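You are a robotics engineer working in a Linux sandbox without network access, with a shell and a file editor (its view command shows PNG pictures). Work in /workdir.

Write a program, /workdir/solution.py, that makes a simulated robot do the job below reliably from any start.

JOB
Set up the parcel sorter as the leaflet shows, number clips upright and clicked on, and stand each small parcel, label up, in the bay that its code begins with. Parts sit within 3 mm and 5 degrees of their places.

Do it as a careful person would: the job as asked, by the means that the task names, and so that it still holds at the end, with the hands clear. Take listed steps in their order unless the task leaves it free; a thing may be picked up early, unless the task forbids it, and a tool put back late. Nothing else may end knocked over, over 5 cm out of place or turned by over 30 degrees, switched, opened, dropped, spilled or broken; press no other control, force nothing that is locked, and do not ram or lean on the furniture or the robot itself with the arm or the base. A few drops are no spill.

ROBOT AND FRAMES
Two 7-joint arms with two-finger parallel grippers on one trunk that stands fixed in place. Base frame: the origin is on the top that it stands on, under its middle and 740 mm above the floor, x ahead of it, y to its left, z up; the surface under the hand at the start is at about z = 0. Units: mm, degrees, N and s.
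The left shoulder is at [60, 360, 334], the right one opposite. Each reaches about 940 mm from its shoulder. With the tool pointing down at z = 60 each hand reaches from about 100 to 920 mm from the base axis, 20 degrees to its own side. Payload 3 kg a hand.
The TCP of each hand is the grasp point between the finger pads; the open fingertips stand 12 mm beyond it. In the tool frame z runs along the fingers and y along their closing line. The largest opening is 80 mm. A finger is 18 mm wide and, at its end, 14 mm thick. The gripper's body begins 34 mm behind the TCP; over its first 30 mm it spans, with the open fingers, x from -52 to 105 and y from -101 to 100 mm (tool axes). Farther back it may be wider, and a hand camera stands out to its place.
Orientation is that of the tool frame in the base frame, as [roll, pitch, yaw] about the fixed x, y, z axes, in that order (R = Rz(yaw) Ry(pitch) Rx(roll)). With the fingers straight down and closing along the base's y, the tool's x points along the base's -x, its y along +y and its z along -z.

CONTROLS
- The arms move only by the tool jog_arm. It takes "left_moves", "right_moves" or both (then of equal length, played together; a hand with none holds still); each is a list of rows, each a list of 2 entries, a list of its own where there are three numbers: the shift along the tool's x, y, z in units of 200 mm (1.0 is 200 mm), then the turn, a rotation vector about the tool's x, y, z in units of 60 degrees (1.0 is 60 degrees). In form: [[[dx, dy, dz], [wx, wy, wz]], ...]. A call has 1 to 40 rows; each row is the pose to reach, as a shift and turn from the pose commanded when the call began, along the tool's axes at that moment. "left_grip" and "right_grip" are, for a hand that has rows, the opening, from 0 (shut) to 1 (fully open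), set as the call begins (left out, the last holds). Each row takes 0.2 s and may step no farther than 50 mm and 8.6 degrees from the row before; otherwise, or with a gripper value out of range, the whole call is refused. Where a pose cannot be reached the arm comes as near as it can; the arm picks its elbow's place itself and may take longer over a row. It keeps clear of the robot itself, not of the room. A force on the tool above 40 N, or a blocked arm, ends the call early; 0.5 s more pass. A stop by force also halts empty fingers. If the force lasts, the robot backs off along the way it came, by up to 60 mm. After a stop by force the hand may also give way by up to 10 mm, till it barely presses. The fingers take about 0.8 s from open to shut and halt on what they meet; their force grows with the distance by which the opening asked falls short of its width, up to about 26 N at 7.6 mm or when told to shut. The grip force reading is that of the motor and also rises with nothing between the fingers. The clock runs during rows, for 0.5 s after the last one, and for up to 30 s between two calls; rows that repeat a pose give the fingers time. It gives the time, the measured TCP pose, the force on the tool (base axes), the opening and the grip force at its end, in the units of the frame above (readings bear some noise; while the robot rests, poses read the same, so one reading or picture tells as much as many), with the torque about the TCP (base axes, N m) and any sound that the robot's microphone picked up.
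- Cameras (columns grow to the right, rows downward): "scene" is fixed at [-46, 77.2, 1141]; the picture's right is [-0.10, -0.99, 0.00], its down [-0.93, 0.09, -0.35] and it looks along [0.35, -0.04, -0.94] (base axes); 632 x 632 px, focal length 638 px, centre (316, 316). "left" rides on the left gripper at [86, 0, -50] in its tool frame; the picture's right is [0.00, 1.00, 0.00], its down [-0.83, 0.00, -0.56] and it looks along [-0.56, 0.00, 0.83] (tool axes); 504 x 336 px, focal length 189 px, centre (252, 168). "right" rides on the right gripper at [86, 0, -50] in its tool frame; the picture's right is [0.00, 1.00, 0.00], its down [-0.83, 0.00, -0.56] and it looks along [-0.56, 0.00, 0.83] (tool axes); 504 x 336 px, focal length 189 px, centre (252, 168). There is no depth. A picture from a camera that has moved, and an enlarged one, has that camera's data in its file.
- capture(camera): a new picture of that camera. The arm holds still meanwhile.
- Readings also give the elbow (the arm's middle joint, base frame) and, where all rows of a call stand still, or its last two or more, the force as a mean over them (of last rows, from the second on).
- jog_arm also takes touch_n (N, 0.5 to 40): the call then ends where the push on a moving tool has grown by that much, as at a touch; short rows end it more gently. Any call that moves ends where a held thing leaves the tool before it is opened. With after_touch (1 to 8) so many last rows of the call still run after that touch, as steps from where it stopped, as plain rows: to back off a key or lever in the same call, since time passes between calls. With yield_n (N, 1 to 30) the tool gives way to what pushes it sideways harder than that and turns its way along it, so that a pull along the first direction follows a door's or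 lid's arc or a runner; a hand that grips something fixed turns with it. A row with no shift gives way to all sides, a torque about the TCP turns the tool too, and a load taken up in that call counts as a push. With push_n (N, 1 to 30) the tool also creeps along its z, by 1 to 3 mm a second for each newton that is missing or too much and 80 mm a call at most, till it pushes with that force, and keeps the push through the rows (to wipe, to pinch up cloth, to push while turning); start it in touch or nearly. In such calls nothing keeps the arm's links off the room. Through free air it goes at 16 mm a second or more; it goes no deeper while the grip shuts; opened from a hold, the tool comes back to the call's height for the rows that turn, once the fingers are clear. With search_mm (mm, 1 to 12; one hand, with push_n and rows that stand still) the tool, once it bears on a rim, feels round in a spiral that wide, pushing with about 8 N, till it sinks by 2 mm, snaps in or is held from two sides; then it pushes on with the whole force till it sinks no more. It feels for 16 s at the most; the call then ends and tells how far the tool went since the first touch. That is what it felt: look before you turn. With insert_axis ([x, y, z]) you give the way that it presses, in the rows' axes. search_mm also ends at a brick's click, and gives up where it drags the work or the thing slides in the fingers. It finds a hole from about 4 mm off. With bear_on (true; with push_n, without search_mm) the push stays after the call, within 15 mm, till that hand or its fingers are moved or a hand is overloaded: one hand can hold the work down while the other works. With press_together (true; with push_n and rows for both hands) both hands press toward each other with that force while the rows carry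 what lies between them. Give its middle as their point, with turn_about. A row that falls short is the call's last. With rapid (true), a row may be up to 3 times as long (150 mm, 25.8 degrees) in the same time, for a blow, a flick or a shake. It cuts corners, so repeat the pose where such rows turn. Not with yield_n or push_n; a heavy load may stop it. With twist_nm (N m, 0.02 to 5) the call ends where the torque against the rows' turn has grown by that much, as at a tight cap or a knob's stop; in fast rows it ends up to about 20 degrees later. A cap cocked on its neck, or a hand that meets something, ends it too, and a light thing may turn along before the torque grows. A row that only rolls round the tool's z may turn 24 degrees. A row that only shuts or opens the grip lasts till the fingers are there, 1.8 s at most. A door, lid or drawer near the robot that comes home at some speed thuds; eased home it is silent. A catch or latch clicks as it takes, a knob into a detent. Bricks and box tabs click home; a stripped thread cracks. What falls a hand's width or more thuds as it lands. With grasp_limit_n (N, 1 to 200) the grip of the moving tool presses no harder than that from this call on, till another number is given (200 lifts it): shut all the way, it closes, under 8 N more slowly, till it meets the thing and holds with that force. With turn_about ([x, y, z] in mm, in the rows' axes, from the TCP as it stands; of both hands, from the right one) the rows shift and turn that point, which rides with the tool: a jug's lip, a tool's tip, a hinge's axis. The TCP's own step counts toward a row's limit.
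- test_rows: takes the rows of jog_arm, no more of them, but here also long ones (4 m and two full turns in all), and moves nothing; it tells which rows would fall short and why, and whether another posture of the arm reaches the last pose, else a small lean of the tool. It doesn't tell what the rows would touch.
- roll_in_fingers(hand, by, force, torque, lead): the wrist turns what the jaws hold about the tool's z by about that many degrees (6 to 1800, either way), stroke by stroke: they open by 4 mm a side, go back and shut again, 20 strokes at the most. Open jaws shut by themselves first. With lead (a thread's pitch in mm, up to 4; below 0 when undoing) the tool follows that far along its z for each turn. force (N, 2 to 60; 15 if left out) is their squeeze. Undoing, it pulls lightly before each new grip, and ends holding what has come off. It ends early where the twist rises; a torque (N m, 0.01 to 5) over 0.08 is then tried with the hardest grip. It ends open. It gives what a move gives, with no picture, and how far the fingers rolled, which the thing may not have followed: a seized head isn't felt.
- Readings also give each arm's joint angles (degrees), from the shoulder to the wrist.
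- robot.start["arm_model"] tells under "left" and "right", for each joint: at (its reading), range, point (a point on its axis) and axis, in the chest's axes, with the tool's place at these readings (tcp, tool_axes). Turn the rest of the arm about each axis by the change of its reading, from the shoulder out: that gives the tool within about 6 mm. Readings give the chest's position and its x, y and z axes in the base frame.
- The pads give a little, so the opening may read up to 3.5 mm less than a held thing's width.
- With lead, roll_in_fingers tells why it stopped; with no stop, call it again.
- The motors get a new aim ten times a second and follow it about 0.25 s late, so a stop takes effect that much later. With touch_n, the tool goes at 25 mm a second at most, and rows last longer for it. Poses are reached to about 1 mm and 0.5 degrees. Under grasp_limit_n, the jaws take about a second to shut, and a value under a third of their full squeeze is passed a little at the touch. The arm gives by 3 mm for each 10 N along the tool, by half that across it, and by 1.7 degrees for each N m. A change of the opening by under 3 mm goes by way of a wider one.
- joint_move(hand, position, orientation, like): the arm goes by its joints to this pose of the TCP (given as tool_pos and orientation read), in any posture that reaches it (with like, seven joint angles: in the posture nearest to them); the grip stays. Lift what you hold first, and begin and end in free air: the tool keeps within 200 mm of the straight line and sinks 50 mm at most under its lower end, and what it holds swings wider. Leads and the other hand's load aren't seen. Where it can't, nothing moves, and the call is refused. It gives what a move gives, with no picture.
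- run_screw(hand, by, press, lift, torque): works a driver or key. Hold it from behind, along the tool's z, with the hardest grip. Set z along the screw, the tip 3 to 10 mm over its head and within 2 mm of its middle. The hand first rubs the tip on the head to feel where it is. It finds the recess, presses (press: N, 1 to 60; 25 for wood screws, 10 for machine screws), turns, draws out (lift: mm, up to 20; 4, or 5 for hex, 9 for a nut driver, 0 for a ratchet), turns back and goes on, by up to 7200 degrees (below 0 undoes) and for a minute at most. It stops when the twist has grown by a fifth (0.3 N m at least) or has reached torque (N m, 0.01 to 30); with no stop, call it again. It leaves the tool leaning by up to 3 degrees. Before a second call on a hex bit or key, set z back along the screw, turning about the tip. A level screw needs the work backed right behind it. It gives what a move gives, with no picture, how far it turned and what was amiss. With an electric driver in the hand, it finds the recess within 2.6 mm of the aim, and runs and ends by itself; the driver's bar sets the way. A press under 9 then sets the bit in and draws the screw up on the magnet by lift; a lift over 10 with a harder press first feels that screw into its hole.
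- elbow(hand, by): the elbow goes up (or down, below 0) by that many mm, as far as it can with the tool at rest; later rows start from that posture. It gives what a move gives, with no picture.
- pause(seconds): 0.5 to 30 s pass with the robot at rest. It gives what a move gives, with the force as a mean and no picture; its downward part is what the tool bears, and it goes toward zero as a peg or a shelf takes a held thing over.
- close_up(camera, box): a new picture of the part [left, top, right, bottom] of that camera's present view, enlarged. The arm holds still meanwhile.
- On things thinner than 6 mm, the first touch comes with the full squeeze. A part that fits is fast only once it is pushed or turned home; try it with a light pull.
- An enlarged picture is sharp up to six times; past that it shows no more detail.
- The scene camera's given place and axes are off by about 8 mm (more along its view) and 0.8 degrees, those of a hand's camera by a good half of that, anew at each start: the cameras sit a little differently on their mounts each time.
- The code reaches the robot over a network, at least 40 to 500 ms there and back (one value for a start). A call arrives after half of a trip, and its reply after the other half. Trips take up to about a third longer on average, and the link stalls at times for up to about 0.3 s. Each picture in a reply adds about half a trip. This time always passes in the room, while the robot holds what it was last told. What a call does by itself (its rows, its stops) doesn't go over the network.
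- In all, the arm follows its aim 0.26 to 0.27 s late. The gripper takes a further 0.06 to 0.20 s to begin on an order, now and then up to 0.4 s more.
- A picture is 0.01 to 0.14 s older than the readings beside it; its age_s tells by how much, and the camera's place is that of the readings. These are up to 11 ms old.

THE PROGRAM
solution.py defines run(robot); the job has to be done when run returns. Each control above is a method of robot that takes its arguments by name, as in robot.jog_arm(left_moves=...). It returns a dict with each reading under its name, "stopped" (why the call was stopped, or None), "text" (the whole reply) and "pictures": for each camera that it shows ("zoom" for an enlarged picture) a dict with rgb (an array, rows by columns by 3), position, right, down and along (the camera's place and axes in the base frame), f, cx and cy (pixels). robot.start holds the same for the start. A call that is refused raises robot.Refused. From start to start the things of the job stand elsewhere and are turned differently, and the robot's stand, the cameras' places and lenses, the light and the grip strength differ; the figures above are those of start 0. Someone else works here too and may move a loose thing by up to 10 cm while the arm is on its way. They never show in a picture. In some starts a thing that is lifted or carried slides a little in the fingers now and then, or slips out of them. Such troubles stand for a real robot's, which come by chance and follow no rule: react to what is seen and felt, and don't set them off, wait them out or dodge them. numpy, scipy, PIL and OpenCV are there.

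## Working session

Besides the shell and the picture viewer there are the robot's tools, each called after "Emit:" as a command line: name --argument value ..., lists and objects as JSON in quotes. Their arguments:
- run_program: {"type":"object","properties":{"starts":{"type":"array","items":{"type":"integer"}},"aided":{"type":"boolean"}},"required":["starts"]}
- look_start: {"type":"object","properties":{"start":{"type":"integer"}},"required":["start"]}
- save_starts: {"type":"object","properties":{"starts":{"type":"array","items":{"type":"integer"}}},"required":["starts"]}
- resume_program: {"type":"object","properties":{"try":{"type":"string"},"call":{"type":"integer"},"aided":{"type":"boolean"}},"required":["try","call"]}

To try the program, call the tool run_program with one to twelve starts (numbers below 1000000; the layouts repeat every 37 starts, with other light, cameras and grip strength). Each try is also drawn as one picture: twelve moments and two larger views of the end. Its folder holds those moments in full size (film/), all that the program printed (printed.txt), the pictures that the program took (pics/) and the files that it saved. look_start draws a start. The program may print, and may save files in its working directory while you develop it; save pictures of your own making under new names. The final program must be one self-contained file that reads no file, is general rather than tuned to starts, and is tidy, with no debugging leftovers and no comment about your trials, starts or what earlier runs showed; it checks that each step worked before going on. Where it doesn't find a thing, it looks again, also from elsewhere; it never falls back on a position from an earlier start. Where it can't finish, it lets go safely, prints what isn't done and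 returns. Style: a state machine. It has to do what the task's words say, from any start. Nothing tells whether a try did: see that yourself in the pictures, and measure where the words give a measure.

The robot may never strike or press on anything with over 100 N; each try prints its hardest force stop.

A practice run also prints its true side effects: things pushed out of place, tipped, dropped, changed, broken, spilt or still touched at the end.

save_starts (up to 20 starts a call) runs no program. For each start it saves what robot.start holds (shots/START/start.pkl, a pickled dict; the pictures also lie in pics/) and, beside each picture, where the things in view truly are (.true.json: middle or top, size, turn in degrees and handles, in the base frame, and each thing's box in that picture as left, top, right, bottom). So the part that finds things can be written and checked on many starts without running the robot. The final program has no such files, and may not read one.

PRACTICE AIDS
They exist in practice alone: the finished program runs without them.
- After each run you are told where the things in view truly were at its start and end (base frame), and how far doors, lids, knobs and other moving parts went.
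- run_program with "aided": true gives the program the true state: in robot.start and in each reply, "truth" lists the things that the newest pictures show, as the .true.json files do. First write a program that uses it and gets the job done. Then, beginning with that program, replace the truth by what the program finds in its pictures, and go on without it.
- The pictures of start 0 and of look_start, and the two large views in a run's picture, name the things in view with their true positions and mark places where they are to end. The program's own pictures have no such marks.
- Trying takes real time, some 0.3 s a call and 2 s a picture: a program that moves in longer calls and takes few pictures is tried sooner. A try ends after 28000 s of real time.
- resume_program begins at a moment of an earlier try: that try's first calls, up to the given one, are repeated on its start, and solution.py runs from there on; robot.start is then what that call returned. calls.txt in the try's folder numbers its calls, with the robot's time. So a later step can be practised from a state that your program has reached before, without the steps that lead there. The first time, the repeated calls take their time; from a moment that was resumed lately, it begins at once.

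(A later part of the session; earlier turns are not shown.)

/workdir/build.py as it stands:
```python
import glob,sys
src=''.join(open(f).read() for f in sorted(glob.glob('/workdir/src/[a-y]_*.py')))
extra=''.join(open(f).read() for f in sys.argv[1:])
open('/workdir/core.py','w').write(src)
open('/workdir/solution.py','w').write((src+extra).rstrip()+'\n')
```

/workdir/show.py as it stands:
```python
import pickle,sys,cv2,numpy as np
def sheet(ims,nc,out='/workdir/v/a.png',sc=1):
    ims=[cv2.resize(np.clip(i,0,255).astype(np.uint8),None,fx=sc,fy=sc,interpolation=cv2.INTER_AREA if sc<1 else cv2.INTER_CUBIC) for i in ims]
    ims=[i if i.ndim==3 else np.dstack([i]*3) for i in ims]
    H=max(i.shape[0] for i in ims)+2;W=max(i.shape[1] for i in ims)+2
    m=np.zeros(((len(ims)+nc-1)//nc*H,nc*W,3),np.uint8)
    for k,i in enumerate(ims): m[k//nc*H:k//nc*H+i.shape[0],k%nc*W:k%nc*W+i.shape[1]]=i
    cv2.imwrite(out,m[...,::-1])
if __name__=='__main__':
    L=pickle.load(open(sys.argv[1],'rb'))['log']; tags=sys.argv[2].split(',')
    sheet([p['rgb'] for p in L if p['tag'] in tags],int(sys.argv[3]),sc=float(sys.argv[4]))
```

```bash
cd /workdir && nproc && cat dev_log.py dev_drop.py dev_c.py verdict.py tr.sh && python build.py dev_log.py
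```

```text
2


import pickle,time,traceback
_run=run
def run(robot):
    np.set_printoptions(precision=1,suppress=True,linewidth=200)
    out=open('trace.txt','w'); pics=[]; S=dict(n=0,t=0,truth=None); worlds=[]; keys=set()
    def say(*a): print(*a,file=out,flush=True)
    globals()['print']=lambda *a,file=None,flush=False:(__import__('builtins').print(*a,file=file,flush=flush),file or say('PRINT',*a))
    class Spy:
        Refused=robot.Refused; start=robot.start
        def __getattr__(s,n):
            def f(**k):
                S['n']+=1
                try: r=getattr(robot,n)(**k)
                except robot.Refused as e: say('  #%d %s REFUSED %s'%(S['n'],n,str(e)[:90]),k.get('hand'),np.round(k.get('like',0)),[h.joints.round() for h in job.hands]); raise
                S['t']=r.get('t',S['t'])

                if n in('capture','close_up'):
                    h=[x for x in job.hands if x.name==k['camera']][0]
                    d=dict(list(r['pictures'].values())[0]); d['rgb']=cv2.imencode('.png',d['rgb'])[1]
                    d.update(hand=h.name,tool=h.tool,truth=r.get('truth'),width=h.width,mount=h.mount,balance=h.balance,held=h.held,part=str(h.part),call=S['n']); pics.append(d); S['truth']=r.get('truth')
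                    say('  #%d pic%d %s'%(S['n'],len(pics)-1,n))
                elif n!='test_rows':
                    h=k.get('hand') or('left' if 'left_moves' in k else 'right')
                    say('  #%d t%.0f %s %s'%(S['n'],S['t'],n[:5],h[0]),np.array(r[h+'_tool_pos']),'w',r[h+'_width'],'F',np.array(r[h+'_ft_force']),'M',(np.array(r[h+'_moment'])*100).round().astype(int),{a:b for a,b in k.items() if a not in('hand','position','orientation','like') and 'moves' not in a} or '',(r['stopped'] or '')[:110],r.get('heard') or '',np.array(r[h+'_joint angles']).round().astype(int) if n=='joint_move' or r['stopped'] else '',*(('UNLIKE',np.round(k['like'])) if 'like' in k and np.abs(np.subtract(k['like'],r[h+'_joint angles'])).max()>10 else ()))
                return r
            return f
    job=Job(Spy())
    def show(v):
        if isinstance(v,np.ndarray) and v.shape==(4,4): return 'P%s%s'%(v[:3,3],Rotation.from_matrix(v[:3,:3]).as_euler('xyz',degrees=True))
        if isinstance(v,Transfer): return 'T(%s %s grasp %s cost %.1f pick %.1f open %.0f put %.1f open %.0f goal %s)'%(v.part,v.pick.hand.name,v.grasp and show(v.grasp.tool),v.cost,v.pick.cost,v.pick.opening,v.put.cost,v.put.opening,show(v.goal))
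        if isinstance(v,Hand): return v.name
        if isinstance(v,(Part,float,int,str,bool,np.bool_)) or v is None: return str(v)
        return ''
    def wrap(o,n):
        f=getattr(o,n)
        def g(*a,**k):
            t=time.process_time(); n0=S['n']
            try: r=f(*a,**k)
            except Setback as e:
                say(n,'SETBACK',e); raise
            say(n,*[show(x) for x in a],'->',show(r),'cpu%.1f'%(time.process_time()-t))
            if n in('confirm','held_pose') and S['truth'] and S['n']>n0:
                part=a[1] if n=='confirm' else a[0].part
                p=part.pose if n=='confirm' else a[0].tool@r
                t=min(S['truth'],key=lambda t:norm(t['centre']-p[:3,3]) if 'centre' in t else 1e9); say('    truth',t['name'],t['centre'],t.get('yaw'),t.get('tilt'),'err',p[:3,3]-t['centre'],*(('TRUE slide',(inverse(a[0].tool)@np.r_[t['centre'],1])[:3]-a[0].held[:3,3],'seen',untwist(r@inverse(a[1]))) if n=='held_pose' else ('off place',(inverse(part.places(job.world.tray,0)[0])@np.r_[t['centre'],1])[:3])))
            if n=='calibrate' or n=='survey' and not worlds:
                W=job.world; say('    tray',show(W.tray),'leaflet',show(W.leaflet),*[untwist(h.mount) for h in job.hands])
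                if n=='survey': say('    '+'; '.join('%s %s'%(p,'?' if p.pose is None else np.r_[p.pose[:3,3],yaw_of(p.pose)].round()) for p in W.parts)); worlds.append((W.tray,W.leaflet,[p.pose for p in W.parts]))
            return r
        setattr(o,n,g)
    for o,names in((job.eyes,'find_tray calibrate find_leaflet survey confirm held_pose find_again measure examine'),(job.planner,'plan'),(job.skills,'take put push set_down'),(job.planner,'clear_away')):
        for n in names.split():
            if hasattr(o,n): wrap(o,n)
    ww=winding_way
    def logged(*a):
        t=time.process_time(); r=ww(*a); say('WINDING',r and len(r),a[0].round(),a[1].round(),'cpu%.1f'%(time.process_time()-t)); return r
    globals()['winding_way']=logged
    try: job.run()
    except Exception: say(traceback.format_exc()); print(traceback.format_exc())
    print('calls',S['n'],'pics',len(pics),'t',S['t'])
    pickle.dump(dict(pics=pics,worlds=worlds,start={k:v for k,v in robot.start.items() if k!='pictures'}),open('log.pkl','wb'))


import os
def _drops(P,kinds,collect=False):
    """practice only: lets parts fall on the way"""
    put=Skills.put; R=[]
    def dropping(self,stance,goal,final):
        hand=stance.hand; part=hand.part
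        if not R: R.append(np.random.default_rng(int(abs(hand.tool[:3,3].sum())*100)))
        r=R[0]
        if final and part.kind in kinds and r.random()<P and not getattr(part,'dropped',0):
            part.dropped=1
            for _ in range(20):
                s=r.random(); t=hand.tool.copy(); t[:3,3]=t[:3,3]*(1-s)+s*stance.hover[:3,3]; t[2,3]=r.uniform(135,190)+(part.kind=='parcel')*40
                t=t@pose(rotation=turn(Z,r.uniform(-40,40))@turn(Y,r.uniform(-55,55))@turn(X,r.uniform(-35,35)))
                f=hand.within_reach(t) and self.mover.navigator.posture(hand,[t],self.world.obstacles([part]),6)
                if f and self.world.obstacles([part]).clearance(apply(t,np.vstack([PALM,hand.load])))>15:
                    self.mover.go(Viewpoint(hand,0,0,*f)); hand.part=None; hand.grip(80,hold=8); part.forget(hand.tool)
                    raise Slip(f'{part} DROPPED')
        return put(self,stance,goal,final)
    Skills.put=dropping
    if collect:
        def find_again(self,part):
            hand=self.mover.overlook(part.last_place,450); hand.photograph()
            name='number clip' if part.kind=='clip' else 'small parcel' if part.kind=='parcel' else part.kind
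            T=[t for t in hand.robot.capture(camera=hand.name)['truth'] if t['name']==name and not any(p.pose is not None and norm(p.pose[:3,3]-t['centre'])<12 for p in self.world.parts)]
            print('EXAMINE',part,T)
            if T:
                near=np.r_[T[0]['centre'][:2],35.]+np.r_[R[0].normal(0,10,2),0]
                if part.kind=='parcel': near[:2]+=R[0].normal(0,10,2)
                self.examine(part,near); print('GOT',None if part.pose is None else untwist(part.pose).round(1))
            if part.pose is None: part.setbacks=99
        Eyes.find_again=find_again
_drops(1.0,('clip','parcel'),True)
_plan=Job.plan
def plan(self):
    if getattr(self.part,'dropped',0): self.part.setbacks=99; return self.choose
    return _plan(self)
Job.plan=plan
Job.inspect=lambda self:None
"""reads the pasted 'truly at the end' is not available in files; summarises traces instead"""
import sys,glob,re
for d in sorted(glob.glob('/workdir/runs/%s*'%sys.argv[1])):
    T=open(d+'/trace.txt').read()
    print(d.split('/')[-1],'L%d'%(int(d.split('start')[-1])%37),'refused',T.count('REFUSED'),'unlike',T.count('UNLIKE'),'winding',re.findall(r'WINDING (\S+).*cpu(\S+)',T),'cpu',sum(map(float,re.findall(r'^plan.*cpu([\d.]+)',T,re.M))))
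#!/bin/bash
# tr.sh RUN pattern before after [max]
grep -v "NEW KEYS" runs/$1*/trace.txt | grep -n -m${5:-1} -B$3 -A$4 -E "$2" | cut -c1-${W:-190}
```

Emit:
run_program --starts '[190,194,205,207,208,210]'

```text
start 190: the program ran to its end; ended at 1591 s after 928 calls; force stops 0; side effects: none; picture: runs/043_start190/film.png
truly, at the start (base frame, mm): short divider middle [296.0, 2.0, 22.0], turned 0.0 degrees; short divider middle [296.0, -36.0, 22.0], turned 0.0 degrees; short divider middle [296.0, -74.0, 22.0], turned 0.0 degrees; short divider middle [296.0, -112.0, 22.0], turned 0.0 degrees; long divider middle [466.0, -345.0, 22.0], turned -90.0 degrees; small parcel middle [269.0, -853.0, 31.0], turned 87.0 degrees; small parcel middle [530.0, -702.0, 36.0], turned -16.0 degrees; small parcel middle [86.0, -563.0, 28.0], turned -141.0 degrees; small parcel middle [397.0, -683.0, 34.0], turned 18.0 degrees; small parcel middle [326.0, -575.0, 29.0], turned 41.0 degrees; small parcel middle [30.0, -705.0, 38.0], turned 145.0 degrees; number clip middle [584.0, -86.0, 10.0], turned -124.0 degrees; number clip middle [437.0, 152.0, 10.0], turned -10.0 degrees; number clip middle [421.0, -124.0, 10.0], turned -31.0 degrees; number clip middle [526.0, -103.0, 10.0], turned 70.0 degrees; number clip middle [427.0, -366.0, 10.0], turned 111.0 degrees
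truly, at the end (base frame, mm): short divider middle [311.0, -503.0, 24.0], turned 0.0 degrees; short divider middle [311.0, -398.0, 24.0], turned 0.0 degrees; short divider middle [312.0, -293.0, 24.0], turned 0.0 degrees; short divider middle [312.0, -188.0, 24.0], turned 0.0 degrees; long divider middle [311.0, -346.0, 24.0], turned -90.0 degrees; small parcel middle [348.0, -240.0, 37.0], turned -90.0 degrees; small parcel middle [347.0, -344.0, 42.0], turned -90.0 degrees; small parcel middle [347.0, -449.0, 34.0], turned -90.0 degrees; small parcel middle [277.0, -241.0, 40.0], turned -89.0 degrees; small parcel middle [273.0, -346.0, 35.0], turned -90.0 degrees; small parcel middle [276.0, -451.0, 44.0], turned -90.0 degrees; number clip middle [388.0, -212.0, 52.0], turned -90.0 degrees; number clip middle [388.0, -317.0, 52.0], turned -90.0 degrees; number clip middle [388.0, -422.0, 52.0], turned -90.0 degrees; number clip middle [234.0, -212.0, 52.0], turned -90.0 degrees; number clip middle [234.0, -317.0, 52.0], turned 89.0 degrees
Setback: parcel 5 does not sit as it should.
Setback: clip 5 may have come loose.
calls 928 pics 156 t 1590.5

start 194: the program ran to its end; ended at 1278 s after 686 calls; force stops 0; side effects: none; picture: runs/043_start194/film.png
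truly, at the start (base frame, mm): short divider middle [296.0, 502.0, 22.0], turned 0.0 degrees; short divider middle [296.0, 464.0, 22.0], turned 0.0 degrees; short divider middle [296.0, 426.0, 22.0], turned 0.0 degrees; short divider middle [296.0, 388.0, 22.0], turned 0.0 degrees; long divider middle [466.0, 155.0, 22.0], turned -90.0 degrees; small parcel middle [128.0, 76.0, 31.0], turned -104.0 degrees; small parcel middle [509.0, -140.0, 36.0], turned 82.0 degrees; small parcel middle [184.0, -57.0, 28.0], turned -48.0 degrees; small parcel middle [390.0, -96.0, 34.0], turned 152.0 degrees; small parcel middle [314.0, -237.0, 29.0], turned -141.0 degrees; small parcel middle [181.0, -264.0, 38.0], turned 114.0 degrees; number clip middle [428.0, 220.0, 10.0], turned 178.0 degrees; number clip middle [470.0, 597.0, 10.0], turned 110.0 degrees; number clip middle [141.0, 245.0, 10.0], turned -143.0 degrees; number clip middle [413.0, 436.0, 10.0], turned -161.0 degrees; number clip middle [535.0, 540.0, 10.0], turned -172.0 degrees
truly, at the end (base frame, mm): short divider middle [311.0, -2.0, 24.0], turned -180.0 degrees; short divider middle [311.0, 103.0, 24.0], turned 0.0 degrees; short divider middle [311.0, 208.0, 24.0], turned 0.0 degrees; short divider middle [311.0, 313.0, 24.0], turned 0.0 degrees; long divider middle [311.0, 156.0, 24.0], turned -90.0 degrees; small parcel middle [347.0, 260.0, 37.0], turned -90.0 degrees; small parcel middle [348.0, 155.0, 42.0], turned -90.0 degrees; small parcel middle [347.0, 50.0, 34.0], turned -90.0 degrees; small parcel middle [275.0, 259.0, 40.0], turned -90.0 degrees; small parcel middle [276.0, 155.0, 35.0], turned -90.0 degrees; small parcel middle [275.0, 49.0, 44.0], turned -90.0 degrees; number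 clip middle [388.0, 288.0, 52.0], turned -90.0 degrees; number clip middle [388.0, 183.0, 52.0], turned -90.0 degrees; number clip middle [388.0, 78.0, 52.0], turned -90.0 degrees; number clip middle [234.0, 288.0, 52.0], turned -91.0 degrees; number clip middle [234.0, 183.0, 52.0], turned -90.0 degrees
calls 686 pics 127 t 1277.5

start 205: the program ran to its end; ended at 1054 s after 752 calls; force stops 0; side effects: none; picture: runs/043_start205/film.png
truly, at the start (base frame, mm): short divider middle [296.0, 102.0, 22.0], turned 0.0 degrees; short divider middle [296.0, 64.0, 22.0], turned 0.0 degrees; short divider middle [296.0, 26.0, 22.0], turned 0.0 degrees; short divider middle [296.0, -12.0, 22.0], turned 0.0 degrees; long divider middle [466.0, -245.0, 22.0], turned -90.0 degrees; small parcel middle [378.0, -682.0, 31.0], turned -105.0 degrees; small parcel middle [530.0, -687.0, 36.0], turned -132.0 degrees; small parcel middle [528.0, -529.0, 34.0], turned -137.0 degrees; small parcel middle [340.0, -505.0, 29.0], turned -50.0 degrees; small parcel middle [189.0, -686.0, 38.0], turned 51.0 degrees; number clip middle [405.0, 3.0, 10.0], turned 174.0 degrees; number clip middle [438.0, 106.0, 10.0], turned -44.0 degrees; number clip middle [571.0, 145.0, 10.0], turned -158.0 degrees; number clip middle [445.0, -38.0, 10.0], turned 173.0 degrees; number clip middle [418.0, -189.0, 10.0], turned -1.0 degrees; number clip middle [496.0, -239.0, 10.0], turned -74.0 degrees
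truly, at the end (base frame, mm): short divider middle [310.0, -403.0, 24.0], turned 0.0 degrees; short divider middle [311.0, -298.0, 24.0], turned 0.0 degrees; short divider middle [311.0, -193.0, 24.0], turned 0.0 degrees; short divider middle [311.0, -88.0, 24.0], turned 0.0 degrees; long divider middle [311.0, -246.0, 24.0], turned -90.0 degrees; small parcel middle [347.0, -140.0, 37.0], turned -90.0 degrees; small parcel middle [348.0, -245.0, 42.0], turned -90.0 degrees; small parcel middle [347.0, -350.0, 34.0], turned -90.0 degrees; small parcel middle [274.0, -139.0, 40.0], turned -90.0 degrees; small parcel middle [274.0, -246.0, 35.0], turned -90.0 degrees; small parcel middle [275.0, -350.0, 44.0], turned -90.0 degrees; number clip middle [388.0, -112.0, 52.0], turned -90.0 degrees; number clip middle [388.0, -217.0, 52.0], turned -90.0 degrees; number clip middle [388.0, -322.0, 52.0], turned -90.0 degrees; number clip middle [234.0, -112.0, 52.0], turned -90.0 degrees; number clip middle [234.0, -217.0, 52.0], turned -90.0 degrees
calls 752 pics 130 t 1054.2

start 207: the program ran to its end; ended at 1322 s after 900 calls; force stops 0; side effects: none; picture: runs/043_start207/film.png
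truly, at the start (base frame, mm): short divider middle [246.0, 152.0, 22.0], turned 0.0 degrees; short divider middle [246.0, 114.0, 22.0], turned 0.0 degrees; short divider middle [246.0, 76.0, 22.0], turned 0.0 degrees; short divider middle [246.0, 38.0, 22.0], turned 0.0 degrees; long divider middle [416.0, -195.0, 22.0], turned -90.0 degrees; small parcel middle [315.0, -697.0, 31.0], turned -136.0 degrees; small parcel middle [518.0, -610.0, 36.0], turned 57.0 degrees; small parcel middle [272.0, -581.0, 28.0], turned -99.0 degrees; small parcel middle [523.0, -492.0, 29.0], turned -18.0 degrees; small parcel middle [33.0, -548.0, 38.0], turned 103.0 degrees; number clip middle [456.0, -91.0, 10.0], turned -121.0 degrees; number clip middle [376.0, 87.0, 10.0], turned 148.0 degrees; number clip middle [365.0, -267.0, 10.0], turned -31.0 degrees; number clip middle [372.0, -20.0, 10.0], turned -49.0 degrees; number clip middle [576.0, 52.0, 10.0], turned -152.0 degrees; number clip middle [496.0, 208.0, 10.0], turned -175.0 degrees
truly, at the end (base frame, mm): short divider middle [261.0, -352.0, 24.0], turned 0.0 degrees; short divider middle [261.0, -247.0, 24.0], turned 0.0 degrees; short divider middle [261.0, -142.0, 24.0], turned 0.0 degrees; short divider middle [261.0, -37.0, 24.0], turned 0.0 degrees; long divider middle [261.0, -195.0, 24.0], turned -90.0 degrees; small parcel middle [297.0, -90.0, 37.0], turned -90.0 degrees; small parcel middle [297.0, -195.0, 42.0], turned -90.0 degrees; small parcel middle [297.0, -300.0, 34.0], turned -90.0 degrees; small parcel middle [225.0, -90.0, 40.0], turned -90.0 degrees; small parcel middle [225.0, -195.0, 35.0], turned -90.0 degrees; small parcel middle [226.0, -301.0, 44.0], turned -90.0 degrees; number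 clip middle [338.0, -62.0, 52.0], turned -90.0 degrees; number clip middle [338.0, -167.0, 52.0], turned -90.0 degrees; number clip middle [338.0, -272.0, 52.0], turned -90.0 degrees; number clip middle [184.0, -62.0, 52.0], turned -90.0 degrees; number clip middle [184.0, -167.0, 52.0], turned -90.0 degrees
Setback: clip 6 does not go into its place.
calls 900 pics 146 t 1322.0

start 208: the program ran to its end; ended at 968 s after 705 calls; force stops 0; side effects: none; picture: runs/043_start208/film.png
truly, at the start (base frame, mm): short divider middle [296.0, 402.0, 22.0], turned 0.0 degrees; short divider middle [296.0, 364.0, 22.0], turned 0.0 degrees; short divider middle [296.0, 326.0, 22.0], turned 0.0 degrees; short divider middle [296.0, 288.0, 22.0], turned 0.0 degrees; long divider middle [466.0, 55.0, 22.0], turned -90.0 degrees; small parcel middle [383.0, -249.0, 31.0], turned 81.0 degrees; small parcel middle [525.0, -385.0, 36.0], turned -4.0 degrees; small parcel middle [147.0, -20.0, 28.0], turned 164.0 degrees; small parcel middle [521.0, -243.0, 34.0], turned 112.0 degrees; small parcel middle [222.0, -157.0, 29.0], turned 145.0 degrees; small parcel middle [196.0, -290.0, 38.0], turned -68.0 degrees; number clip middle [404.0, 367.0, 10.0], turned -84.0 degrees; number clip middle [464.0, 367.0, 10.0], turned 84.0 degrees; number clip middle [457.0, 295.0, 10.0], turned -130.0 degrees; number clip middle [434.0, 453.0, 10.0], turned 143.0 degrees; number clip middle [498.0, 433.0, 10.0], turned -56.0 degrees
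truly, at the end (base frame, mm): short divider middle [311.0, -103.0, 24.0], turned 0.0 degrees; short divider middle [310.0, 3.0, 24.0], turned 0.0 degrees; short divider middle [311.0, 108.0, 24.0], turned 0.0 degrees; short divider middle [311.0, 213.0, 24.0], turned 0.0 degrees; long divider middle [311.0, 55.0, 24.0], turned -90.0 degrees; small parcel middle [348.0, 160.0, 37.0], turned -90.0 degrees; small parcel middle [348.0, 55.0, 42.0], turned -90.0 degrees; small parcel middle [347.0, -50.0, 34.0], turned -90.0 degrees; small parcel middle [276.0, 161.0, 40.0], turned -90.0 degrees; small parcel middle [274.0, 55.0, 35.0], turned -90.0 degrees; small parcel middle [275.0, -51.0, 44.0], turned -90.0 degrees; number clip middle [388.0, 188.0, 52.0], turned -90.0 degrees; number clip middle [388.0, 83.0, 52.0], turned -90.0 degrees; number clip middle [388.0, -22.0, 52.0], turned -90.0 degrees; number clip middle [234.0, 188.0, 52.0], turned -91.0 degrees; number clip middle [234.0, 83.0, 52.0], turned -90.0 degrees
Setback: parcel 1 slipped out of the fingers.
calls 705 pics 117 t 967.6

start 210: the program ran to its end; ended at 1061 s after 728 calls; force stops 0; side effects: none; picture: runs/043_start210/film.png
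truly, at the start (base frame, mm): short divider middle [296.0, 2.0, 22.0], turned 0.0 degrees; short divider middle [296.0, -36.0, 22.0], turned 0.0 degrees; short divider middle [296.0, -74.0, 22.0], turned 0.0 degrees; short divider middle [296.0, -112.0, 22.0], turned 0.0 degrees; long divider middle [466.0, -345.0, 22.0], turned -90.0 degrees; small parcel middle [265.0, -688.0, 31.0], turned 95.0 degrees; small parcel middle [72.0, -736.0, 36.0], turned -57.0 degrees; small parcel middle [109.0, -538.0, 28.0], turned -77.0 degrees; small parcel middle [582.0, -580.0, 34.0], turned -63.0 degrees; small parcel middle [367.0, -607.0, 29.0], turned 66.0 degrees; small parcel middle [422.0, -754.0, 38.0], turned 58.0 degrees; number clip middle [162.0, -183.0, 10.0], turned -166.0 degrees; number clip middle [486.0, 16.0, 10.0], turned -170.0 degrees; number clip middle [417.0, -254.0, 10.0], turned -79.0 degrees; number clip middle [431.0, -352.0, 10.0], turned 84.0 degrees; number clip middle [411.0, -109.0, 10.0], turned 10.0 degrees
truly, at the end (base frame, mm): short divider middle [312.0, -503.0, 24.0], turned 0.0 degrees; short divider middle [312.0, -398.0, 24.0], turned 0.0 degrees; short divider middle [311.0, -293.0, 24.0], turned 0.0 degrees; short divider middle [310.0, -188.0, 24.0], turned 0.0 degrees; long divider middle [311.0, -346.0, 24.0], turned -90.0 degrees; small parcel middle [347.0, -240.0, 37.0], turned -90.0 degrees; small parcel middle [349.0, -345.0, 42.0], turned -90.0 degrees; small parcel middle [347.0, -450.0, 34.0], turned -90.0 degrees; small parcel middle [275.0, -240.0, 40.0], turned -90.0 degrees; small parcel middle [275.0, -345.0, 35.0], turned -90.0 degrees; small parcel middle [275.0, -450.0, 44.0], turned -90.0 degrees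; number clip middle [388.0, -212.0, 52.0], turned -90.0 degrees; number clip middle [388.0, -317.0, 52.0], turned -90.0 degrees; number clip middle [388.0, -422.0, 52.0], turned -90.0 degrees; number clip middle [234.0, -212.0, 52.0], turned -90.0 degrees; number clip middle [234.0, -317.0, 52.0], turned -90.0 degrees
calls 728 pics 111 t 1061.4
```

```bash
cd /workdir && grep -n "clip 5" runs/043_start190/trace.txt | cut -c1-420; cat src/g_looks.py
```

```text
63:    short divider 1 [ 296. -112.   22.   -0.]; short divider 2 [296. -74.  22.  -0.]; short divider 3 [296. -36.  22.  -0.]; short divider 4 [296.   2.  22.  -0.]; long divider [ 466. -345.   22.   90.]; clip 1 [ 585.  -86.   10. -124.]; clip 2 [437. 151.  10. -10.]; clip 3 [ 421. -125.   10.  -32.]; clip 4 [ 526. -103.   10.   69.]; clip 5 [ 426. -366.   10.  -72.]; clip 6 [ 473.  -52.   10. -115.]; parcel 1 [ 26
437:plan clip 5 -> T(clip 5 right grasp P[ 0. -0. 12.][ 180.   -25.  -107.5] cost 13.2 pick 6.4 open 50 put 0.4 open 40 goal P[480. 120.  10.][  0.   0. -45.]) cpu1.9
443:confirm right clip 5 -> True cpu0.0
451:take T(clip 5 right grasp P[ 0. -0. 12.][ 180.   -25.  -107.5] cost 13.2 pick 6.4 open 50 put 0.4 open 40 goal P[480. 120.  10.][  0.   0. -45.]) -> None cpu0.1
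469:confirm right clip 5 -> True cpu0.0
470:plan clip 5 -> T(clip 5 left grasp P[0.  0.  8.5][180.  15.  90.] cost 4.3 pick 2.5 open 46 put 1.4 open 36 goal P[ 233.7 -317.4   52. ][ -0.   0. -90.]) cpu0.2
478:confirm left clip 5 -> True cpu0.0
486:take T(clip 5 left grasp P[0.  0.  8.5][180.  15.  90.] cost 4.3 pick 2.5 open 46 put 1.4 open 36 goal P[ 233.7 -317.4   52. ][ -0.   0. -90.]) -> None cpu0.1
508:confirm left clip 5 -> True cpu0.0
944:PRINT Setback: clip 5 may have come loose.
945:plan clip 5 -> T(clip 5 left grasp P[ 0.  0. 12.][180. -25. -90.] cost 14.0 pick 8.6 open 40 put 5.3 open 36 goal P[ 233.7 -317.4   52. ][ -0.   0. -90.]) cpu7.4
948:confirm left clip 5 -> True cpu0.0
956:take T(clip 5 left grasp P[ 0.  0. 12.][180. -25. -90.] cost 14.0 pick 8.6 open 40 put 5.3 open 36 goal P[ 233.7 -317.4   52. ][ -0.   0. -90.]) -> None cpu0.1
975:confirm left clip 5 -> True cpu0.0
1074:confirm right clip 5 -> True cpu0.0
1137:confirm right clip 5 -> True cpu0.0
# ---------------------------------------------------------------------------- what the things look like

# Outlines of the bold digits on tray, clips and labels: x, y, x, y ... for a height of 200.
DIGITS = {
    1: [(-11, 100, -61, 67, -61, 36, -13, 66, -13, -70, -62, -70, -62, -100, 73, -100, 73, -70, 27, -70, 27, 100)],
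    2: [(-37, 95, -64, 68, -69, 46, -29, 44, -22, 62, -3, 71, 15, 66, 24, 45, 17, 25, -35, -22, -60, -52, -70, -72,
         -70, -99, 69, -99, 69, -67, -23, -67, -4, -42, 32, -14, 54, 10, 66, 42, 60, 74, 44, 92, 21, 101, -14, 102)],
    3: [(-9, 104, -40, 95, -63, 75, -69, 49, -32, 45, -23, 66, -5, 72, 17, 66, 23, 45, 14, 25, -24, 19, -24, -13,
         12, -16, 27, -35, 24, -57, -1, -68, -23, -61, -34, -41, -74, -45, -66, -73, -50, -90, -26, -99, 14, -101,
         48, -89, 68, -60, 71, -37, 62, -15, 29, 4, 57, 22, 65, 48, 59, 76, 44, 92, 21, 102)],
    4: [(53, 100, 8, 100, -76, -29, -76, -59, 14, -59, 14, -100, 53, -100, 53, -59, 79, -59, 79, -30, 53, -30),
        (14, 62, 14, -30, -42, -30)],
    5: [(-58, 100, -65, -10, -29, -12, -13, 0, 5, 1, 23, -10, 31, -33, 17, -63, -7, -68, -33, -46, -71, -50, -53, -84,
         -28, -97, 9, -100, 49, -85, 67, -61, 73, -32, 67, -3, 48, 23, 13, 35, -24, 27, -22, 70, 58, 70, 58, 100)],
    6: [(-12, 102, -51, 76, -65, 46, -70, 13, -70, -25, -63, -59, -47, -82, -22, -98, 12, -102, 36, -95, 57, -78,
         69, -50, 70, -23, 58, 9, 29, 28, -2, 29, -30, 12, -26, 43, -19, 59, -3, 70, 18, 65, 27, 50, 63, 59, 53, 83,
         16, 103), (-8, -2, 18, -6, 29, -31, 22, -61, 3, -70, -21, -57, -28, -26)]}

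# Colours, at an exposure that shows the bench as BENCH.
BENCH, WHITE, INK, CARD, PAPER = (135, 135, 135), (232, 232, 235), (50, 48, 45), (135, 112, 68), (165, 160, 152)
COLOURS = {1: (185, 50, 48), 2: (215, 108, 35), 3: (205, 173, 35), 4: (50, 133, 70), 5: (45, 90, 178), 6: (108, 60, 155)}
BAND = (4.4, 21.9)  # from a parcel's end
SURE = 0.62  # the least agreement at which a thing counts as seen


def rectangle(x0, x1, y0, y1):
    return [(x0, y0), (x1, y0), (x1, y1), (x0, y1)]


def tray_edges():
    edges = Edges()
    for number, (x, y) in BAYS.items():
        edges.digit(str(number), flat(x, y, FLOOR, -90), number, 36.7, contrast(BENCH, INK) * 0.8)
    return edges


def leaflet_edges():
    """The leaflet's three darkest drawings, and the rim of its sheet."""
    edges, sheet = Edges(1.5), pose(rotation=turn(Y, -LEAFLET_LEAN) @ turn(Z, -90))
    drawings = {"tray": [(-195, 201), (-117, 181), (-104, 213), (-182, 230)], "above": rectangle(110.4, 192.5, 46, 86.5),
                "sorter": [(6, 66), (83, 46.5), (96, 79), (19, 97)]}
    for group, polygon in drawings.items():
        edges.outline(group, sheet, polygon, contrast(INK, PAPER), 6)
    edges.outline("sheet", sheet, rectangle(-210, 210, 0, 297), contrast(PAPER, BENCH), 20)
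    return edges


@lru_cache(None)
def part_edges(part):
    edges, (length, width, height) = Edges(1.8 if part.kind == "parcel" else 0.6), part.size
    top = pose((0, 0, height / 2))
    if part.kind == "clip":
        colour = COLOURS[part.number]
        edges.silhouette("shape", part.size, 2, contrast(np.multiply(colour, 0.8), BENCH), 2)
        edges.digit("digit", top, part.number, 13.2, contrast(INK if part.number in (2, 3) else WHITE, colour))
    elif part.kind == "parcel":
        edges.silhouette("shape", part.size, 3, contrast(np.multiply(CARD, 0.7), BENCH), 6)
        edges.outline("label", top @ pose((11.15, 0.2, -0.4)), rectangle(-28, 28, -18, 18), contrast(WHITE, CARD), 4)
        edges.digit("digit", top @ pose((-8.05, 1.55, -0.4)), part.number, 13.2, contrast(INK, WHITE))
        for quarter, (x, way) in itertools.product((-1, 0, 1), zip(BAND, (-1, 1))):
            face = turn(X, 90 * quarter)
            _, across, out = np.abs(face.T @ part.size) / 2
            a, b = (face @ (x - length / 2, end * way * (across - 3), out - 0.7) for end in (-1, 1))
            edges.line("band", a, b, face[:, Z], contrast(COLOURS[part.number], CARD), 5)
    else:
        spans = [(-length / 2, -3.1), (3.1, length / 2)] if part.kind == "short divider" else [(-length / 2, length / 2)]
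        change = contrast(WHITE, np.add(WHITE, BENCH) / 2)
        for x0, x1 in spans:
            ring = apply(top, np.c_[rectangle(x0, x1, -width / 2, width / 2), np.zeros(4)])
            for a, b in (ring[:2], ring[2:]):
                edges.line("rim", a, b, top[:3, Z], change, 4)
            for a, b, way in ((ring[1], ring[2], 1), (ring[3], ring[0], -1)):
                edges.line("ends", a + (b - a) * 0.15, b - (b - a) * 0.15, top[:3, Z], change, 0.8, (way * 0.01, 0, 0))
    return edges


def belief(part, picture, at):
    """How well a picture bears out that the part is at this pose."""
    agreement = part_edges(part).agreement(picture, at)
    if at[Z, Z] < 0.9:  # the print of a fallen part lies in the shade
        return 0.15 + np.mean([agreement[group] for group in ("shape", "band") if group in agreement] or [0.0])
    scores = list(agreement.values()) or [0.0]
    if part.kind == "parcel" and "digit" in agreement:  # glare on a parcel's top can wipe out all but the print
        return (2 * agreement["digit"] + np.mean(scores)) / 3 - 0.15
    return (np.mean(scores) + min(scores)) / 2


def marks(part, at):
    """The outlines that tell most exactly where a part is; parcels are dented and bulge."""
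    edges = part_edges(part)
    if part.is_divider:
        return edges.only("rim")
    return edges.only("label", "digit", "band") if part.kind == "parcel" and at[Z, Z] > 0.9 else edges


def colour_spots(picture, number):
    """Middles and areas (in pixels) of the patches that have the colour of a number."""
    hue, saturation, value = np.moveaxis(cv2.cvtColor(picture.rgb, cv2.COLOR_RGB2HSV), -1, 0)
    own_hue, own_saturation, _ = cv2.cvtColor(np.float32([[COLOURS[number]]]), cv2.COLOR_RGB2HSV)[0, 0]
    warm = number in (2, 3)  # these two are near the colour of cardboard and wood
    mask = (np.abs((hue - own_hue + 180) % 360 - 180) < (7.5 if warm else 18)) & (value > 25) & (picture.free > 0)
    mask &= saturation > own_saturation * (0.7 if warm else 0.5)
    _, _, stats, middles = cv2.connectedComponentsWithStats(cv2.dilate(mask.astype(np.uint8), np.ones((3, 3))))
    return list(zip(middles[1:], stats[1:, cv2.CC_STAT_AREA]))


def band_middle(part):
    """The middle of a parcel's band, or of a clip, in the part's frame."""
    return np.array([np.mean(BAND) - part.size[X] / 2 if part.kind == "parcel" else 0, 0, 0])


def recognise(part, picture, spot):
    """The likeliest upright pose of a clip or parcel whose colour shows at a pixel, and the belief in it."""
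    edges, parcel = part_edges(part), part.kind == "parcel"
    coarse = edges.only("shape", "label", "band", every=2)
    gap, slack, yaws = (3, 24, range(0, 360, 8)) if parcel else (2, 10, range(0, 180, 12))
    middle = picture.at_height(spot, 0.8 * part.size[Z])
    poses = [resting(part, rotation, *(middle - rotation @ band_middle(part))[:2]) for rotation in turn(Z, yaws)]
    found = []
    for at in coarse.scan([picture], poses, lattice(slack, slack, gap), gap, keep=2):
        at = coarse.settle([picture], at, 2 * gap)
        found += [edges.settle([picture], at @ flip, gap) for flip in (pose(), flat(0, 0, 0, 180))[:2 - parcel]]
    return max(((at, belief(part, picture, at)) for at in found), key=lambda entry: entry[1])


def fallen_poses(part, pictures, spots):
    """Poses of every lean and turn at which the part's colour would show at these pixels."""
    eyes = np.array([picture.camera[:3, 3] for picture in pictures])
    rays = np.array([picture.ray(spot) for picture, spot in zip(pictures, spots)])
    rays /= norm(rays, axis=1, keepdims=True)
    across, parcel = np.eye(3) - rays[:, :, None] * rays[:, None], part.kind == "parcel"
    for up in box_surface((-2, -2, -2 * parcel), (2, 2, 2), 1):
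        if np.abs(up).max() < 2:
            continue
        for rotation in turn(Z, range(0, 360, 12)) @ Rotation.align_vectors([(0, 0, 1)], [up])[0].as_matrix():
            areas = -rays @ rotation / part.size
            if parcel:  # the band runs over the top and the two long sides
                areas = np.clip(areas, (0, -1, 0), (0, 1, 1))
            shown = band_middle(part) + part.size / 2 * areas / (np.abs(areas).sum(1, keepdims=True) + 1e-9)
            misses = np.einsum("nij,nj->i", across, eyes - shown @ rotation.T)
            yield pose(np.linalg.lstsq(across.sum(0), misses, rcond=None)[0], rotation)


def reconstruct(part, pictures, spots):
    """The likeliest pose of a clip or parcel that may lie anyhow, or None if the pictures do not bear any out."""
    edges, parcel = part_edges(part), part.kind == "parcel"
    coarse, gap, found = edges.only("shape", "band", every=2), 4 if parcel else 2, []
    shifts = np.array(list(itertools.product(range(-2, 3), repeat=3))) * gap
    for rough in coarse.scan(pictures, fallen_poses(part, pictures, spots), shifts, gap, keep=4):
        rough = coarse.settle(pictures, rough, 2.5 * gap, ANYHOW)
        for roll, yaw in itertools.product(range(0, 360, 90), (0, 180)[:2 - parcel]):
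            at = edges.settle(pictures, rough @ pose(rotation=turn(X, roll) @ turn(Z, yaw)), gap, ANYHOW)
            levels = [laid_flat(part, at, level) for level in (0, FLOOR, WALL_TOP)]
            level = min(levels, key=lambda level: difference(at, level)[0])
            lies_flat = np.less(difference(at, level), (3.5, 5 if parcel else 9)).all()
            found.append((edges.settle(pictures, level, gap) if lies_flat else at, lies_flat))

    def evidence(at):
        """By group: a good match speaks for the pose, a poor one against it, and one out of sight does neither."""
        agreements = [edges.agreement(picture, at) for picture in pictures]
        return {group: np.mean([a.get(group, 0.35) - 0.35 for a in agreements]) for group in np.unique(edges.groups)}

    best, _ = max(found, key=lambda entry: sum(evidence(entry[0]).values()) + 0.05 * entry[1])
    scores = evidence(best)
    return best if scores["shape"] > 0.1 and sum(scores.values()) > 0.25 else None
```

```bash
cd /workdir && cat src/i_eyes.py src/h_mover.py; cat pv.py data.py
```

```text
# ---------------------------------------------------------------------------- looking

# Places to look at for loose parts, in the tray's frame; the likeliest come first.
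ZONES = [(120, 370), (-30, 100), (0, -430), (-30, -170), (260, -380), (260, 330), (-150, 420), (-100, -680),
         (200, -680), (-220, -200), (-220, 150), (120, 0)]
TRAY_SPREAD, MOUNT_SPREAD = (20, 20, 2), (4, 4, 5, 0.5, 0.5, 0.5)  # how far off they may be before calibration


class Eyes:
    """Finds things with the hands' cameras and notes them in the world."""

    def __init__(self, mover):
        self.mover, self.navigator, self.world, self.hands = mover, mover.navigator, mover.world, mover.hands
        self.tray_pictures = []

    def wide_picture(self, hand):
        picture = hand.photograph()
        gains = picture.white_balance()
        picture.rgb *= np.float32(gains)
        hand.balance = hand.balance * gains
        return picture

    def find_tray(self):
        edges = tray_edges()
        for y, heading in ((-145, 0), (200, 0), (-450, 0), (-145, 60), (200, -60), (-450, 60)):
            hand = self.mover.overlook(np.array([300, y, 0]), 560, heading)
            if hand is None:
                continue
            picture = self.wide_picture(hand)
            poses = [flat(300, y, 0, yaw) for yaw in ((-4, 0, 4) if heading == 0 else range(-20, 21, 4))]
            for at in edges.only(*edges.groups, every=2).scan([picture], poses, lattice(110, 420, 4), 3.2, keep=1):
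                at = edges.settle([picture], at, 8)
                if sum(score > SURE for score in edges.agreement(picture, at).values()) >= 5:
                    self.world.tray = at
                    self.tray_pictures.append(picture)
                    return
        raise Setback("the tray is not to be seen")

    def photograph_tray(self, hand):
        """Takes pictures of the tray's digits from the sides that tell most about camera and tray."""
        tray = self.world.tray
        digits = np.array([(*xy, FLOOR) for xy in BAYS.values()])

        def information(viewpoint):
            def pixels(numbers):
                view = hand.view_from(hand.arm.tool(viewpoint.joints), twist(numbers[3:]))
                return view.project(apply(tray @ flat(*numbers[:2], 0, numbers[2]), digits))

            seen = pixels(np.zeros(9))
            slopes = np.array([(pixels(step / 100) - seen)[hand.view.clear(seen)].ravel() * 100 for step in np.eye(9)])
            return slopes @ slopes.T / 0.1 ** 2

        gains = {viewpoint: information(viewpoint) for y, distance in itertools.product((-130, 0, 130), (240, 420))
                 for viewpoint in self.navigator.viewpoints(hand, apply(tray, (0, y, 0)), distance, slopes=(85, 60))}
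        known = np.diag(np.array(TRAY_SPREAD + MOUNT_SPREAD, float) ** -2)
        for count in range(4):
            viewpoint = self.mover.visit(gains, lambda v: 0.15 * v.strain - np.linalg.slogdet(known + gains[v])[1])
            if viewpoint is None:
                raise Setback(f"the {hand.name} camera cannot be brought over the tray")
            known = known + gains.pop(viewpoint)
            if count == 0:
                self.wide_picture(hand)
            self.tray_pictures.append(hand.photograph(apply(tray, corners((120, 260, 12)))))

    def calibrate(self):
        """Works out how the cameras sit on their mounts, and where exactly the tray is."""
        edges, start = tray_edges(), self.world.tray

        def unpack(numbers):
            mounts = {hand: twist(numbers[3 + 6 * k:9 + 6 * k]) for k, hand in enumerate(self.hands)}
            return start @ flat(numbers[0], numbers[1], 0, numbers[2]), mounts

        def place(numbers, picture):
            tray, mounts = unpack(numbers)
            return picture.camera @ inverse(picture.stated @ mounts[picture.hand]) @ tray

        numbers = edges.align(self.tray_pictures, place, TRAY_SPREAD + MOUNT_SPREAD * 2, 14)
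        scores = [s for p in self.tray_pictures for s in edges.agreement(p, place(numbers, p)).values()]
        if np.median(scores) < 0.85:
            raise Setback("the pictures of the tray do not agree")
        self.world.tray, mounts = unpack(numbers)
        for hand in self.hands:
            hand.mount = mounts[hand]

    def find_leaflet(self):
        edges, expected = leaflet_edges(), self.world.tray @ flat(215, 0, 0)
        poses = [expected @ flat(0, 0, 0, yaw) for yaw in range(-14, 15, 2)]
        for heading in (0, 50, -50):
            hand = self.mover.overlook(apply(expected, (30, 0, 60)), 480, heading, slope=70)
            if hand is None:
                continue
            picture = self.wide_picture(hand)
            for at in edges.scan([picture], poses, lattice(60, 110, 4), 3.5):
                at = edges.settle([picture], at, 6)
                if sum(score > 0.8 for score in edges.agreement(picture, at).values()) >= 2:
                    self.world.leaflet = at
                    return
        raise Setback("the leaflet is not to be seen")

    def find_stored(self, hand, parts):
        """Looks for dividers in their holders."""
        expected = [self.world.tray @ part.stored for part in parts]
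        picture = hand.photograph(np.vstack([apply(at, corners(part.size + 50)) for at, part in zip(expected, parts)]))
        for part, near in zip(parts, expected):
            edges = part_edges(part)
            poses = [near @ flat(0, 0, 0, yaw) for yaw in (-2, 0, 2)]
            for at in edges.scan([picture], poses, lattice(16, 16, 2), 2, keep=1):
                at = edges.settle([picture], at, 3)
                if belief(part, picture, at) > SURE:
                    along, across, *_, askew = untwist(inverse(near) @ at)
                    in_slot = abs(across) < 6 and abs(askew) < 3
                    part.pose = near @ pose((along * (abs(along) > 1.5), 0, 0)) if in_slot else at

    def explained(self, picture, pixel, fallen=None):
        """Whether a pixel shows a known part, the leaflet, the other kit or a wall. A fallen part may lie on another."""
        world, known = self.world, Obstacles()
        for block in OTHER_KIT_BLOCKS + WALL_BLOCKS:
            known.add(world.tray, *block)
        for part in world.parts:
            if part.pose is not None and not part.is_divider and (fallen is None or part.number == fallen.number):
                known.add_box(part.pose, part.size)
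        if world.leaflet is not None:
            depth, width, height = LEAFLET_SIZE
            known.add(world.leaflet, 10, depth, 10 - width / 2, width / 2 - 10, height, LEAFLET_LEAN)
        sight = np.array([picture.at_height(pixel, height) for height in range(12, 280, 6)])
        return known.clearance(sight) < 1

    def patches(self, picture, number, fallen=None):
        """Where, about, a picture shows a number's colour that nothing known accounts for; the largest come first."""
        for pixel, area in sorted(colour_spots(picture, number), key=lambda spot: -spot[1]):
            middle = picture.at_height(pixel, 35)
            if 130 < area / picture.scale(pose(middle)) ** 2 < 9000 and not self.explained(picture, pixel, fallen):
                yield middle

    def search(self, hand):
        """Looks for all missing clips and parcels, standing upright, from where the hand is."""
        wide = self.wide_picture(hand)
        for number in COLOURS:
            for middle in self.patches(wide, number):
                missing = [p for p in self.world.parts if p.pose is None and p.number == number and not p.is_divider]
                if missing:
                    zoom = hand.photograph(middle + corners((150, 150, 30)))
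                    self.identify(zoom, zoom.project(middle), missing)

    def identify(self, zoom, pixel, parts):
        spots = [spot for spot in colour_spots(zoom, parts[0].number) if norm(spot[0] - pixel) < 50]
        if spots:
            pixel = max(spots, key=lambda spot: spot[1])[0]
        for part in parts:
            at, score = recognise(part, zoom, pixel)
            if score > SURE and "digit" in part_edges(part).agreement(zoom, at):
                part.pose = at
                return

    def examine(self, part, near):
        """Looks from several sides at a part that may have fallen over, and notes its pose if the pictures agree."""
        pictures, spots = [], []
        for heading, slope in ((0, 85), (45, 50), (-45, 50), (135, 50), (-135, 50)):
            hand = self.mover.overlook(near, 280, heading, slope)
            patches = hand and self.patches(hand.photograph(near + corners((170, 170, 60))), part.number, part)
            middle = next((patch for patch in patches or () if norm(patch - near) < 80), None)
            if middle is not None:
                pictures.append(hand.photograph(middle + corners(np.full(3, 1.5 * max(part.size)))))
                spots.append(pictures[-1].project(middle))
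        if len(pictures) > 1:
            part.pose = reconstruct(part, pictures, spots)

    def survey(self):
        """Looks at zones of the bench until all parts are found."""
        world = self.world
        for zone in ZONES:
            if all(part.pose is not None for part in world.parts):
                return
            hand = self.mover.overlook(apply(world.tray, (*zone, 0)), 520)
            if hand is None:
                continue
            for kind in ("short divider", "long divider"):
                parts = [part for part in world.parts if part.kind == kind and part.pose is None]
                if parts and norm(parts[0].stored[:2, 3] - zone) < 230:
                    self.find_stored(hand, parts)
            self.search(hand)

    def find_again(self, part):
        """Looks for a part round its last place first, then all over the bench from other sides."""
        tray, examined = self.world.tray, []
        looks = [(part.last_place, heading) for heading in (0, 90, -90) if part.last_place is not None]
        looks += [(apply(tray, (*zone, 0)), (70, -70, 0)[part.setbacks % 3]) for zone in ZONES]
        for place, heading in looks:
            hand = part.pose is None and self.mover.overlook(place, 400, heading)
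            if hand and part.is_divider:
                self.find_stored(hand, [part])
            elif hand:
                for near in sorted(self.patches(self.wide_picture(hand), part.number, part), key=lambda at: norm(at - place)):
                    if part.pose is None and all(norm(near - other) > 45 for other in examined):
                        examined.append(near)
                        self.examine(part, near)

    def measure(self, parts):
        """Measures parts anew from above; a part that no view bears out is forgotten."""
        missed = []
        for heading in (0, 90, -90):
            hand = parts and self.mover.overlook(np.mean([part.pose[:3, 3] for part in parts], 0), 400, heading)
            if hand:
                parts = missed = [part for part in parts if not self.confirm(hand, part)]
        for part in missed:
            part.forget(part.pose)

    def recheck(self, place):
        """Measures the loose parts round a place where something went amiss."""
        self.measure([part for part in self.world.parts
                      if not part.done and part.pose is not None and norm(part.pose[:2, 3] - place[:2]) < 190])

    def confirm(self, hand, part):
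        """Tells whether the hand's camera shows the part close to its pose, and refines that."""
        picture = hand.photograph(apply(part.pose, corners(part.size + 16)))
        seen = marks(part, part.pose).settle([picture], part.pose, 5)
        if part.is_divider:  # its slots hold it more exactly than its rim shows it
            return (marks(part, seen).agreement(picture, seen).get("rim", 0) > 0.35
                    and np.abs(untwist(inverse(part.pose) @ seen)[[1, 5]]).max() < 5)
        sure = belief(part, picture, seen) > SURE
        part.pose = seen if sure else part.pose
        return sure

    def held_pose(self, hand, expected):
        """Where the picture shows the held part in the tool's frame. A divider is edge-on, and shows nothing."""
        part, tool = hand.part, hand.tool
        if part.is_divider:
            return expected
        picture = hand.photograph(apply(tool @ expected, corners(part.size + 24)))
        level = tool @ pose(rotation=turn(Y, np.degrees(np.arctan2(-tool[Z, X], -tool[Z, Z]))))
        edges = marks(part, tool @ expected)
        free = 1 if "digit" in edges.agreement(picture, tool @ expected) else 0.001  # else it can only sink
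        swivel = free * (2 if part.kind == "parcel" else 0.25)

        def place(six, _=None):
            return level @ twist(six) @ inverse(level) @ tool @ expected

        for reach in (4, 10):
            at = place(edges.align([picture], place, (reach * free, 0.7, reach, 1, reach * swivel, 1), reach))
            if belief(part, picture, at) > SURE:
                return inverse(tool) @ at
        return expected

    @staticmethod
    def print_moved(hand, before, after):
        """Whether the held part's print has moved in the picture; its outline alone changes with the background."""
        points = part_edges(hand.part).only("digit", "label").rows[:, 0]
        sight = apply(before, points) - hand.lens[:3, 3]
        moves = (apply(after, points) - apply(before, points)) * IN_GRIP[:3]
        return np.mean(norm(np.cross(moves, sight), axis=1) / norm(sight, axis=1)) > 1


# ---------------------------------------------------------------------------- moving about

class Mover:
    """Takes the arms from place to place."""

    def __init__(self, navigator):
        self.navigator, self.world, self.hands = navigator, navigator.world, navigator.hands

    def travel(self, hand, joints):
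        """Goes to a posture by the first clear way that the robot agrees to, and tells whether it got there."""
        for _ in range(3):
            start = hand.joints
            for way in self.navigator.routes(hand, joints, self.world.obstacles(without=[hand.part])):
                if all(hand.swing(stop) for stop in way):
                    return True
                if np.abs(hand.joints - start).max() > 2:
                    break
            else:
                break
        return False

    def park(self, hand, park):
        if hand.parked == park:
            return
        if not self.travel(hand, hand.arm.upright(*park)):
            other = self.navigator.other(hand)
            if not (any(self.travel(other, other.arm.upright(*aside)) for aside in PARKS)
                    and self.travel(hand, hand.arm.upright(*park))):
                raise Setback(f"there is no clear way to park the {hand.name} arm")
        hand.parked = park

    def go(self, stand):
        """Takes up a stance or a viewpoint."""
        hand, idle = stand.hand, self.navigator.other(stand.hand)
        sweep = idle.arm.spheres(np.linspace(idle.joints, idle.arm.upright(*stand.park), 8))
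        if idle.parked != stand.park and not hand.part and sphere_gap(sweep, hand.arm.spheres(hand.joints)).min() < 30:
            self.travel(hand, hand.arm.upright(*PARKS[0]))
        self.park(idle, stand.park)
        if not self.travel(hand, stand.joints):
            raise Setback(f"there is no clear way for the {hand.name} arm")

    def visit(self, viewpoints, cost):
        """Goes to the cheapest viewpoint that can be reached, and returns it, or None."""
        for viewpoint in sorted(viewpoints, key=cost)[:3]:
            try:
                self.go(viewpoint)
                return viewpoint
            except Setback:
                continue
        return None

    def overlook(self, target, distance, heading=0, slope=85):
        """Brings either hand's camera to look at a point; returns that hand, or None."""
        headings = heading + np.array([0, 30, -30, 60, -60, 120, -120, 180])
        viewpoints = [v for hand in self.hands for v in self.navigator.viewpoints(hand, target, distance, headings)]
        viewpoint = self.visit(viewpoints, lambda v: v.strain + abs(v.slope - slope) / 8
                               + angle_between(v.heading, heading) / 60 + 0.5 * (v.hand.parked is not None))
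        return viewpoint and viewpoint.hand


import sys
from data import *
from show import sheet
D=load(sys.argv[1]); sheet([cv2.putText(pic(D,int(i)).rgb.clip(0,255).astype(np.uint8),i,(5,20),0,.7,(255,0,255),2) for i in sys.argv[2].split(',')],int(sys.argv[3]) if len(sys.argv)>3 else 3,sc=float(sys.argv[4]) if len(sys.argv)>4 else 1)
from core import *
import pickle,glob,types
np.set_printoptions(precision=2,suppress=True,linewidth=170)
def runs(pat='runs/012_*'): 
    for d in sorted(glob.glob(pat)): yield d,pickle.load(open(d+'/log.pkl','rb'))
def named(D,n): return [t for t in D['truth'] if t['name']==n]
def tpose(t): return flat(*t['centre'],t['yaw'])
def rect(pic,T,w,h,k):
    g=np.stack(np.meshgrid(np.arange(-w/2,w/2,k),-np.arange(-h/2,h/2,k),[0]),-1)[:,:,0]
    uv=pic.project(g@T[:3,:3].T+T[:3,3]).astype(np.float32); return cv2.remap(pic.rgb,uv[...,0],uv[...,1],cv2.INTER_CUBIC)
def mk(p,mount=np.eye(4),bal=(1,1,1)):
    f=apply(p['tool'],finger_points(p['width'])); return Picture(p,types.SimpleNamespace(mount=mount,balance=bal),(f[::2],f[1::2]))
def draw(pic,E,at,col=(255,0,255),im=None):
    im=np.clip(pic.rgb*(.6+.4*pic.free[...,None]),0,255).astype(np.uint8).copy() if im is None else im
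    for u,v in pic.project(apply(at,E.facing(pic,at)[1])):
        if 0<=u<im.shape[1]-1 and 0<=v<im.shape[0]-1: im[int(v+.5),int(u+.5)]=col
    return im
def load(run):
    d=glob.glob('/workdir/runs/*'+run)[-1] if not run.startswith('runs') else run
    return pickle.load(open(d+'/log.pkl','rb'))
def pic(D,i):
    q=dict(D['pics'][i]); q['rgb']=cv2.imdecode(q['rgb'],1); p=mk(q,q['mount'],q['balance']); p.q=q; return p
class Fake:
    def __init__(s,D):
        s.start=dict(D['start']); s.start['pictures']=pickle.load(open('/workdir/shots/0/start.pkl','rb'))['pictures']
        z=pickle.load(open('/workdir/shots/0/start.pkl','rb'))
        for k in z:
            if k.startswith(('left_','right_')): s.start[k]=z[k]
def jobof(D,w=0):
    job=Job(Fake(D)); W=job.world; W.tray,W.leaflet,P=D['worlds'][w]; W.surveyed=True
    for p,a in zip(W.parts,P): p.pose=a
    return job
```

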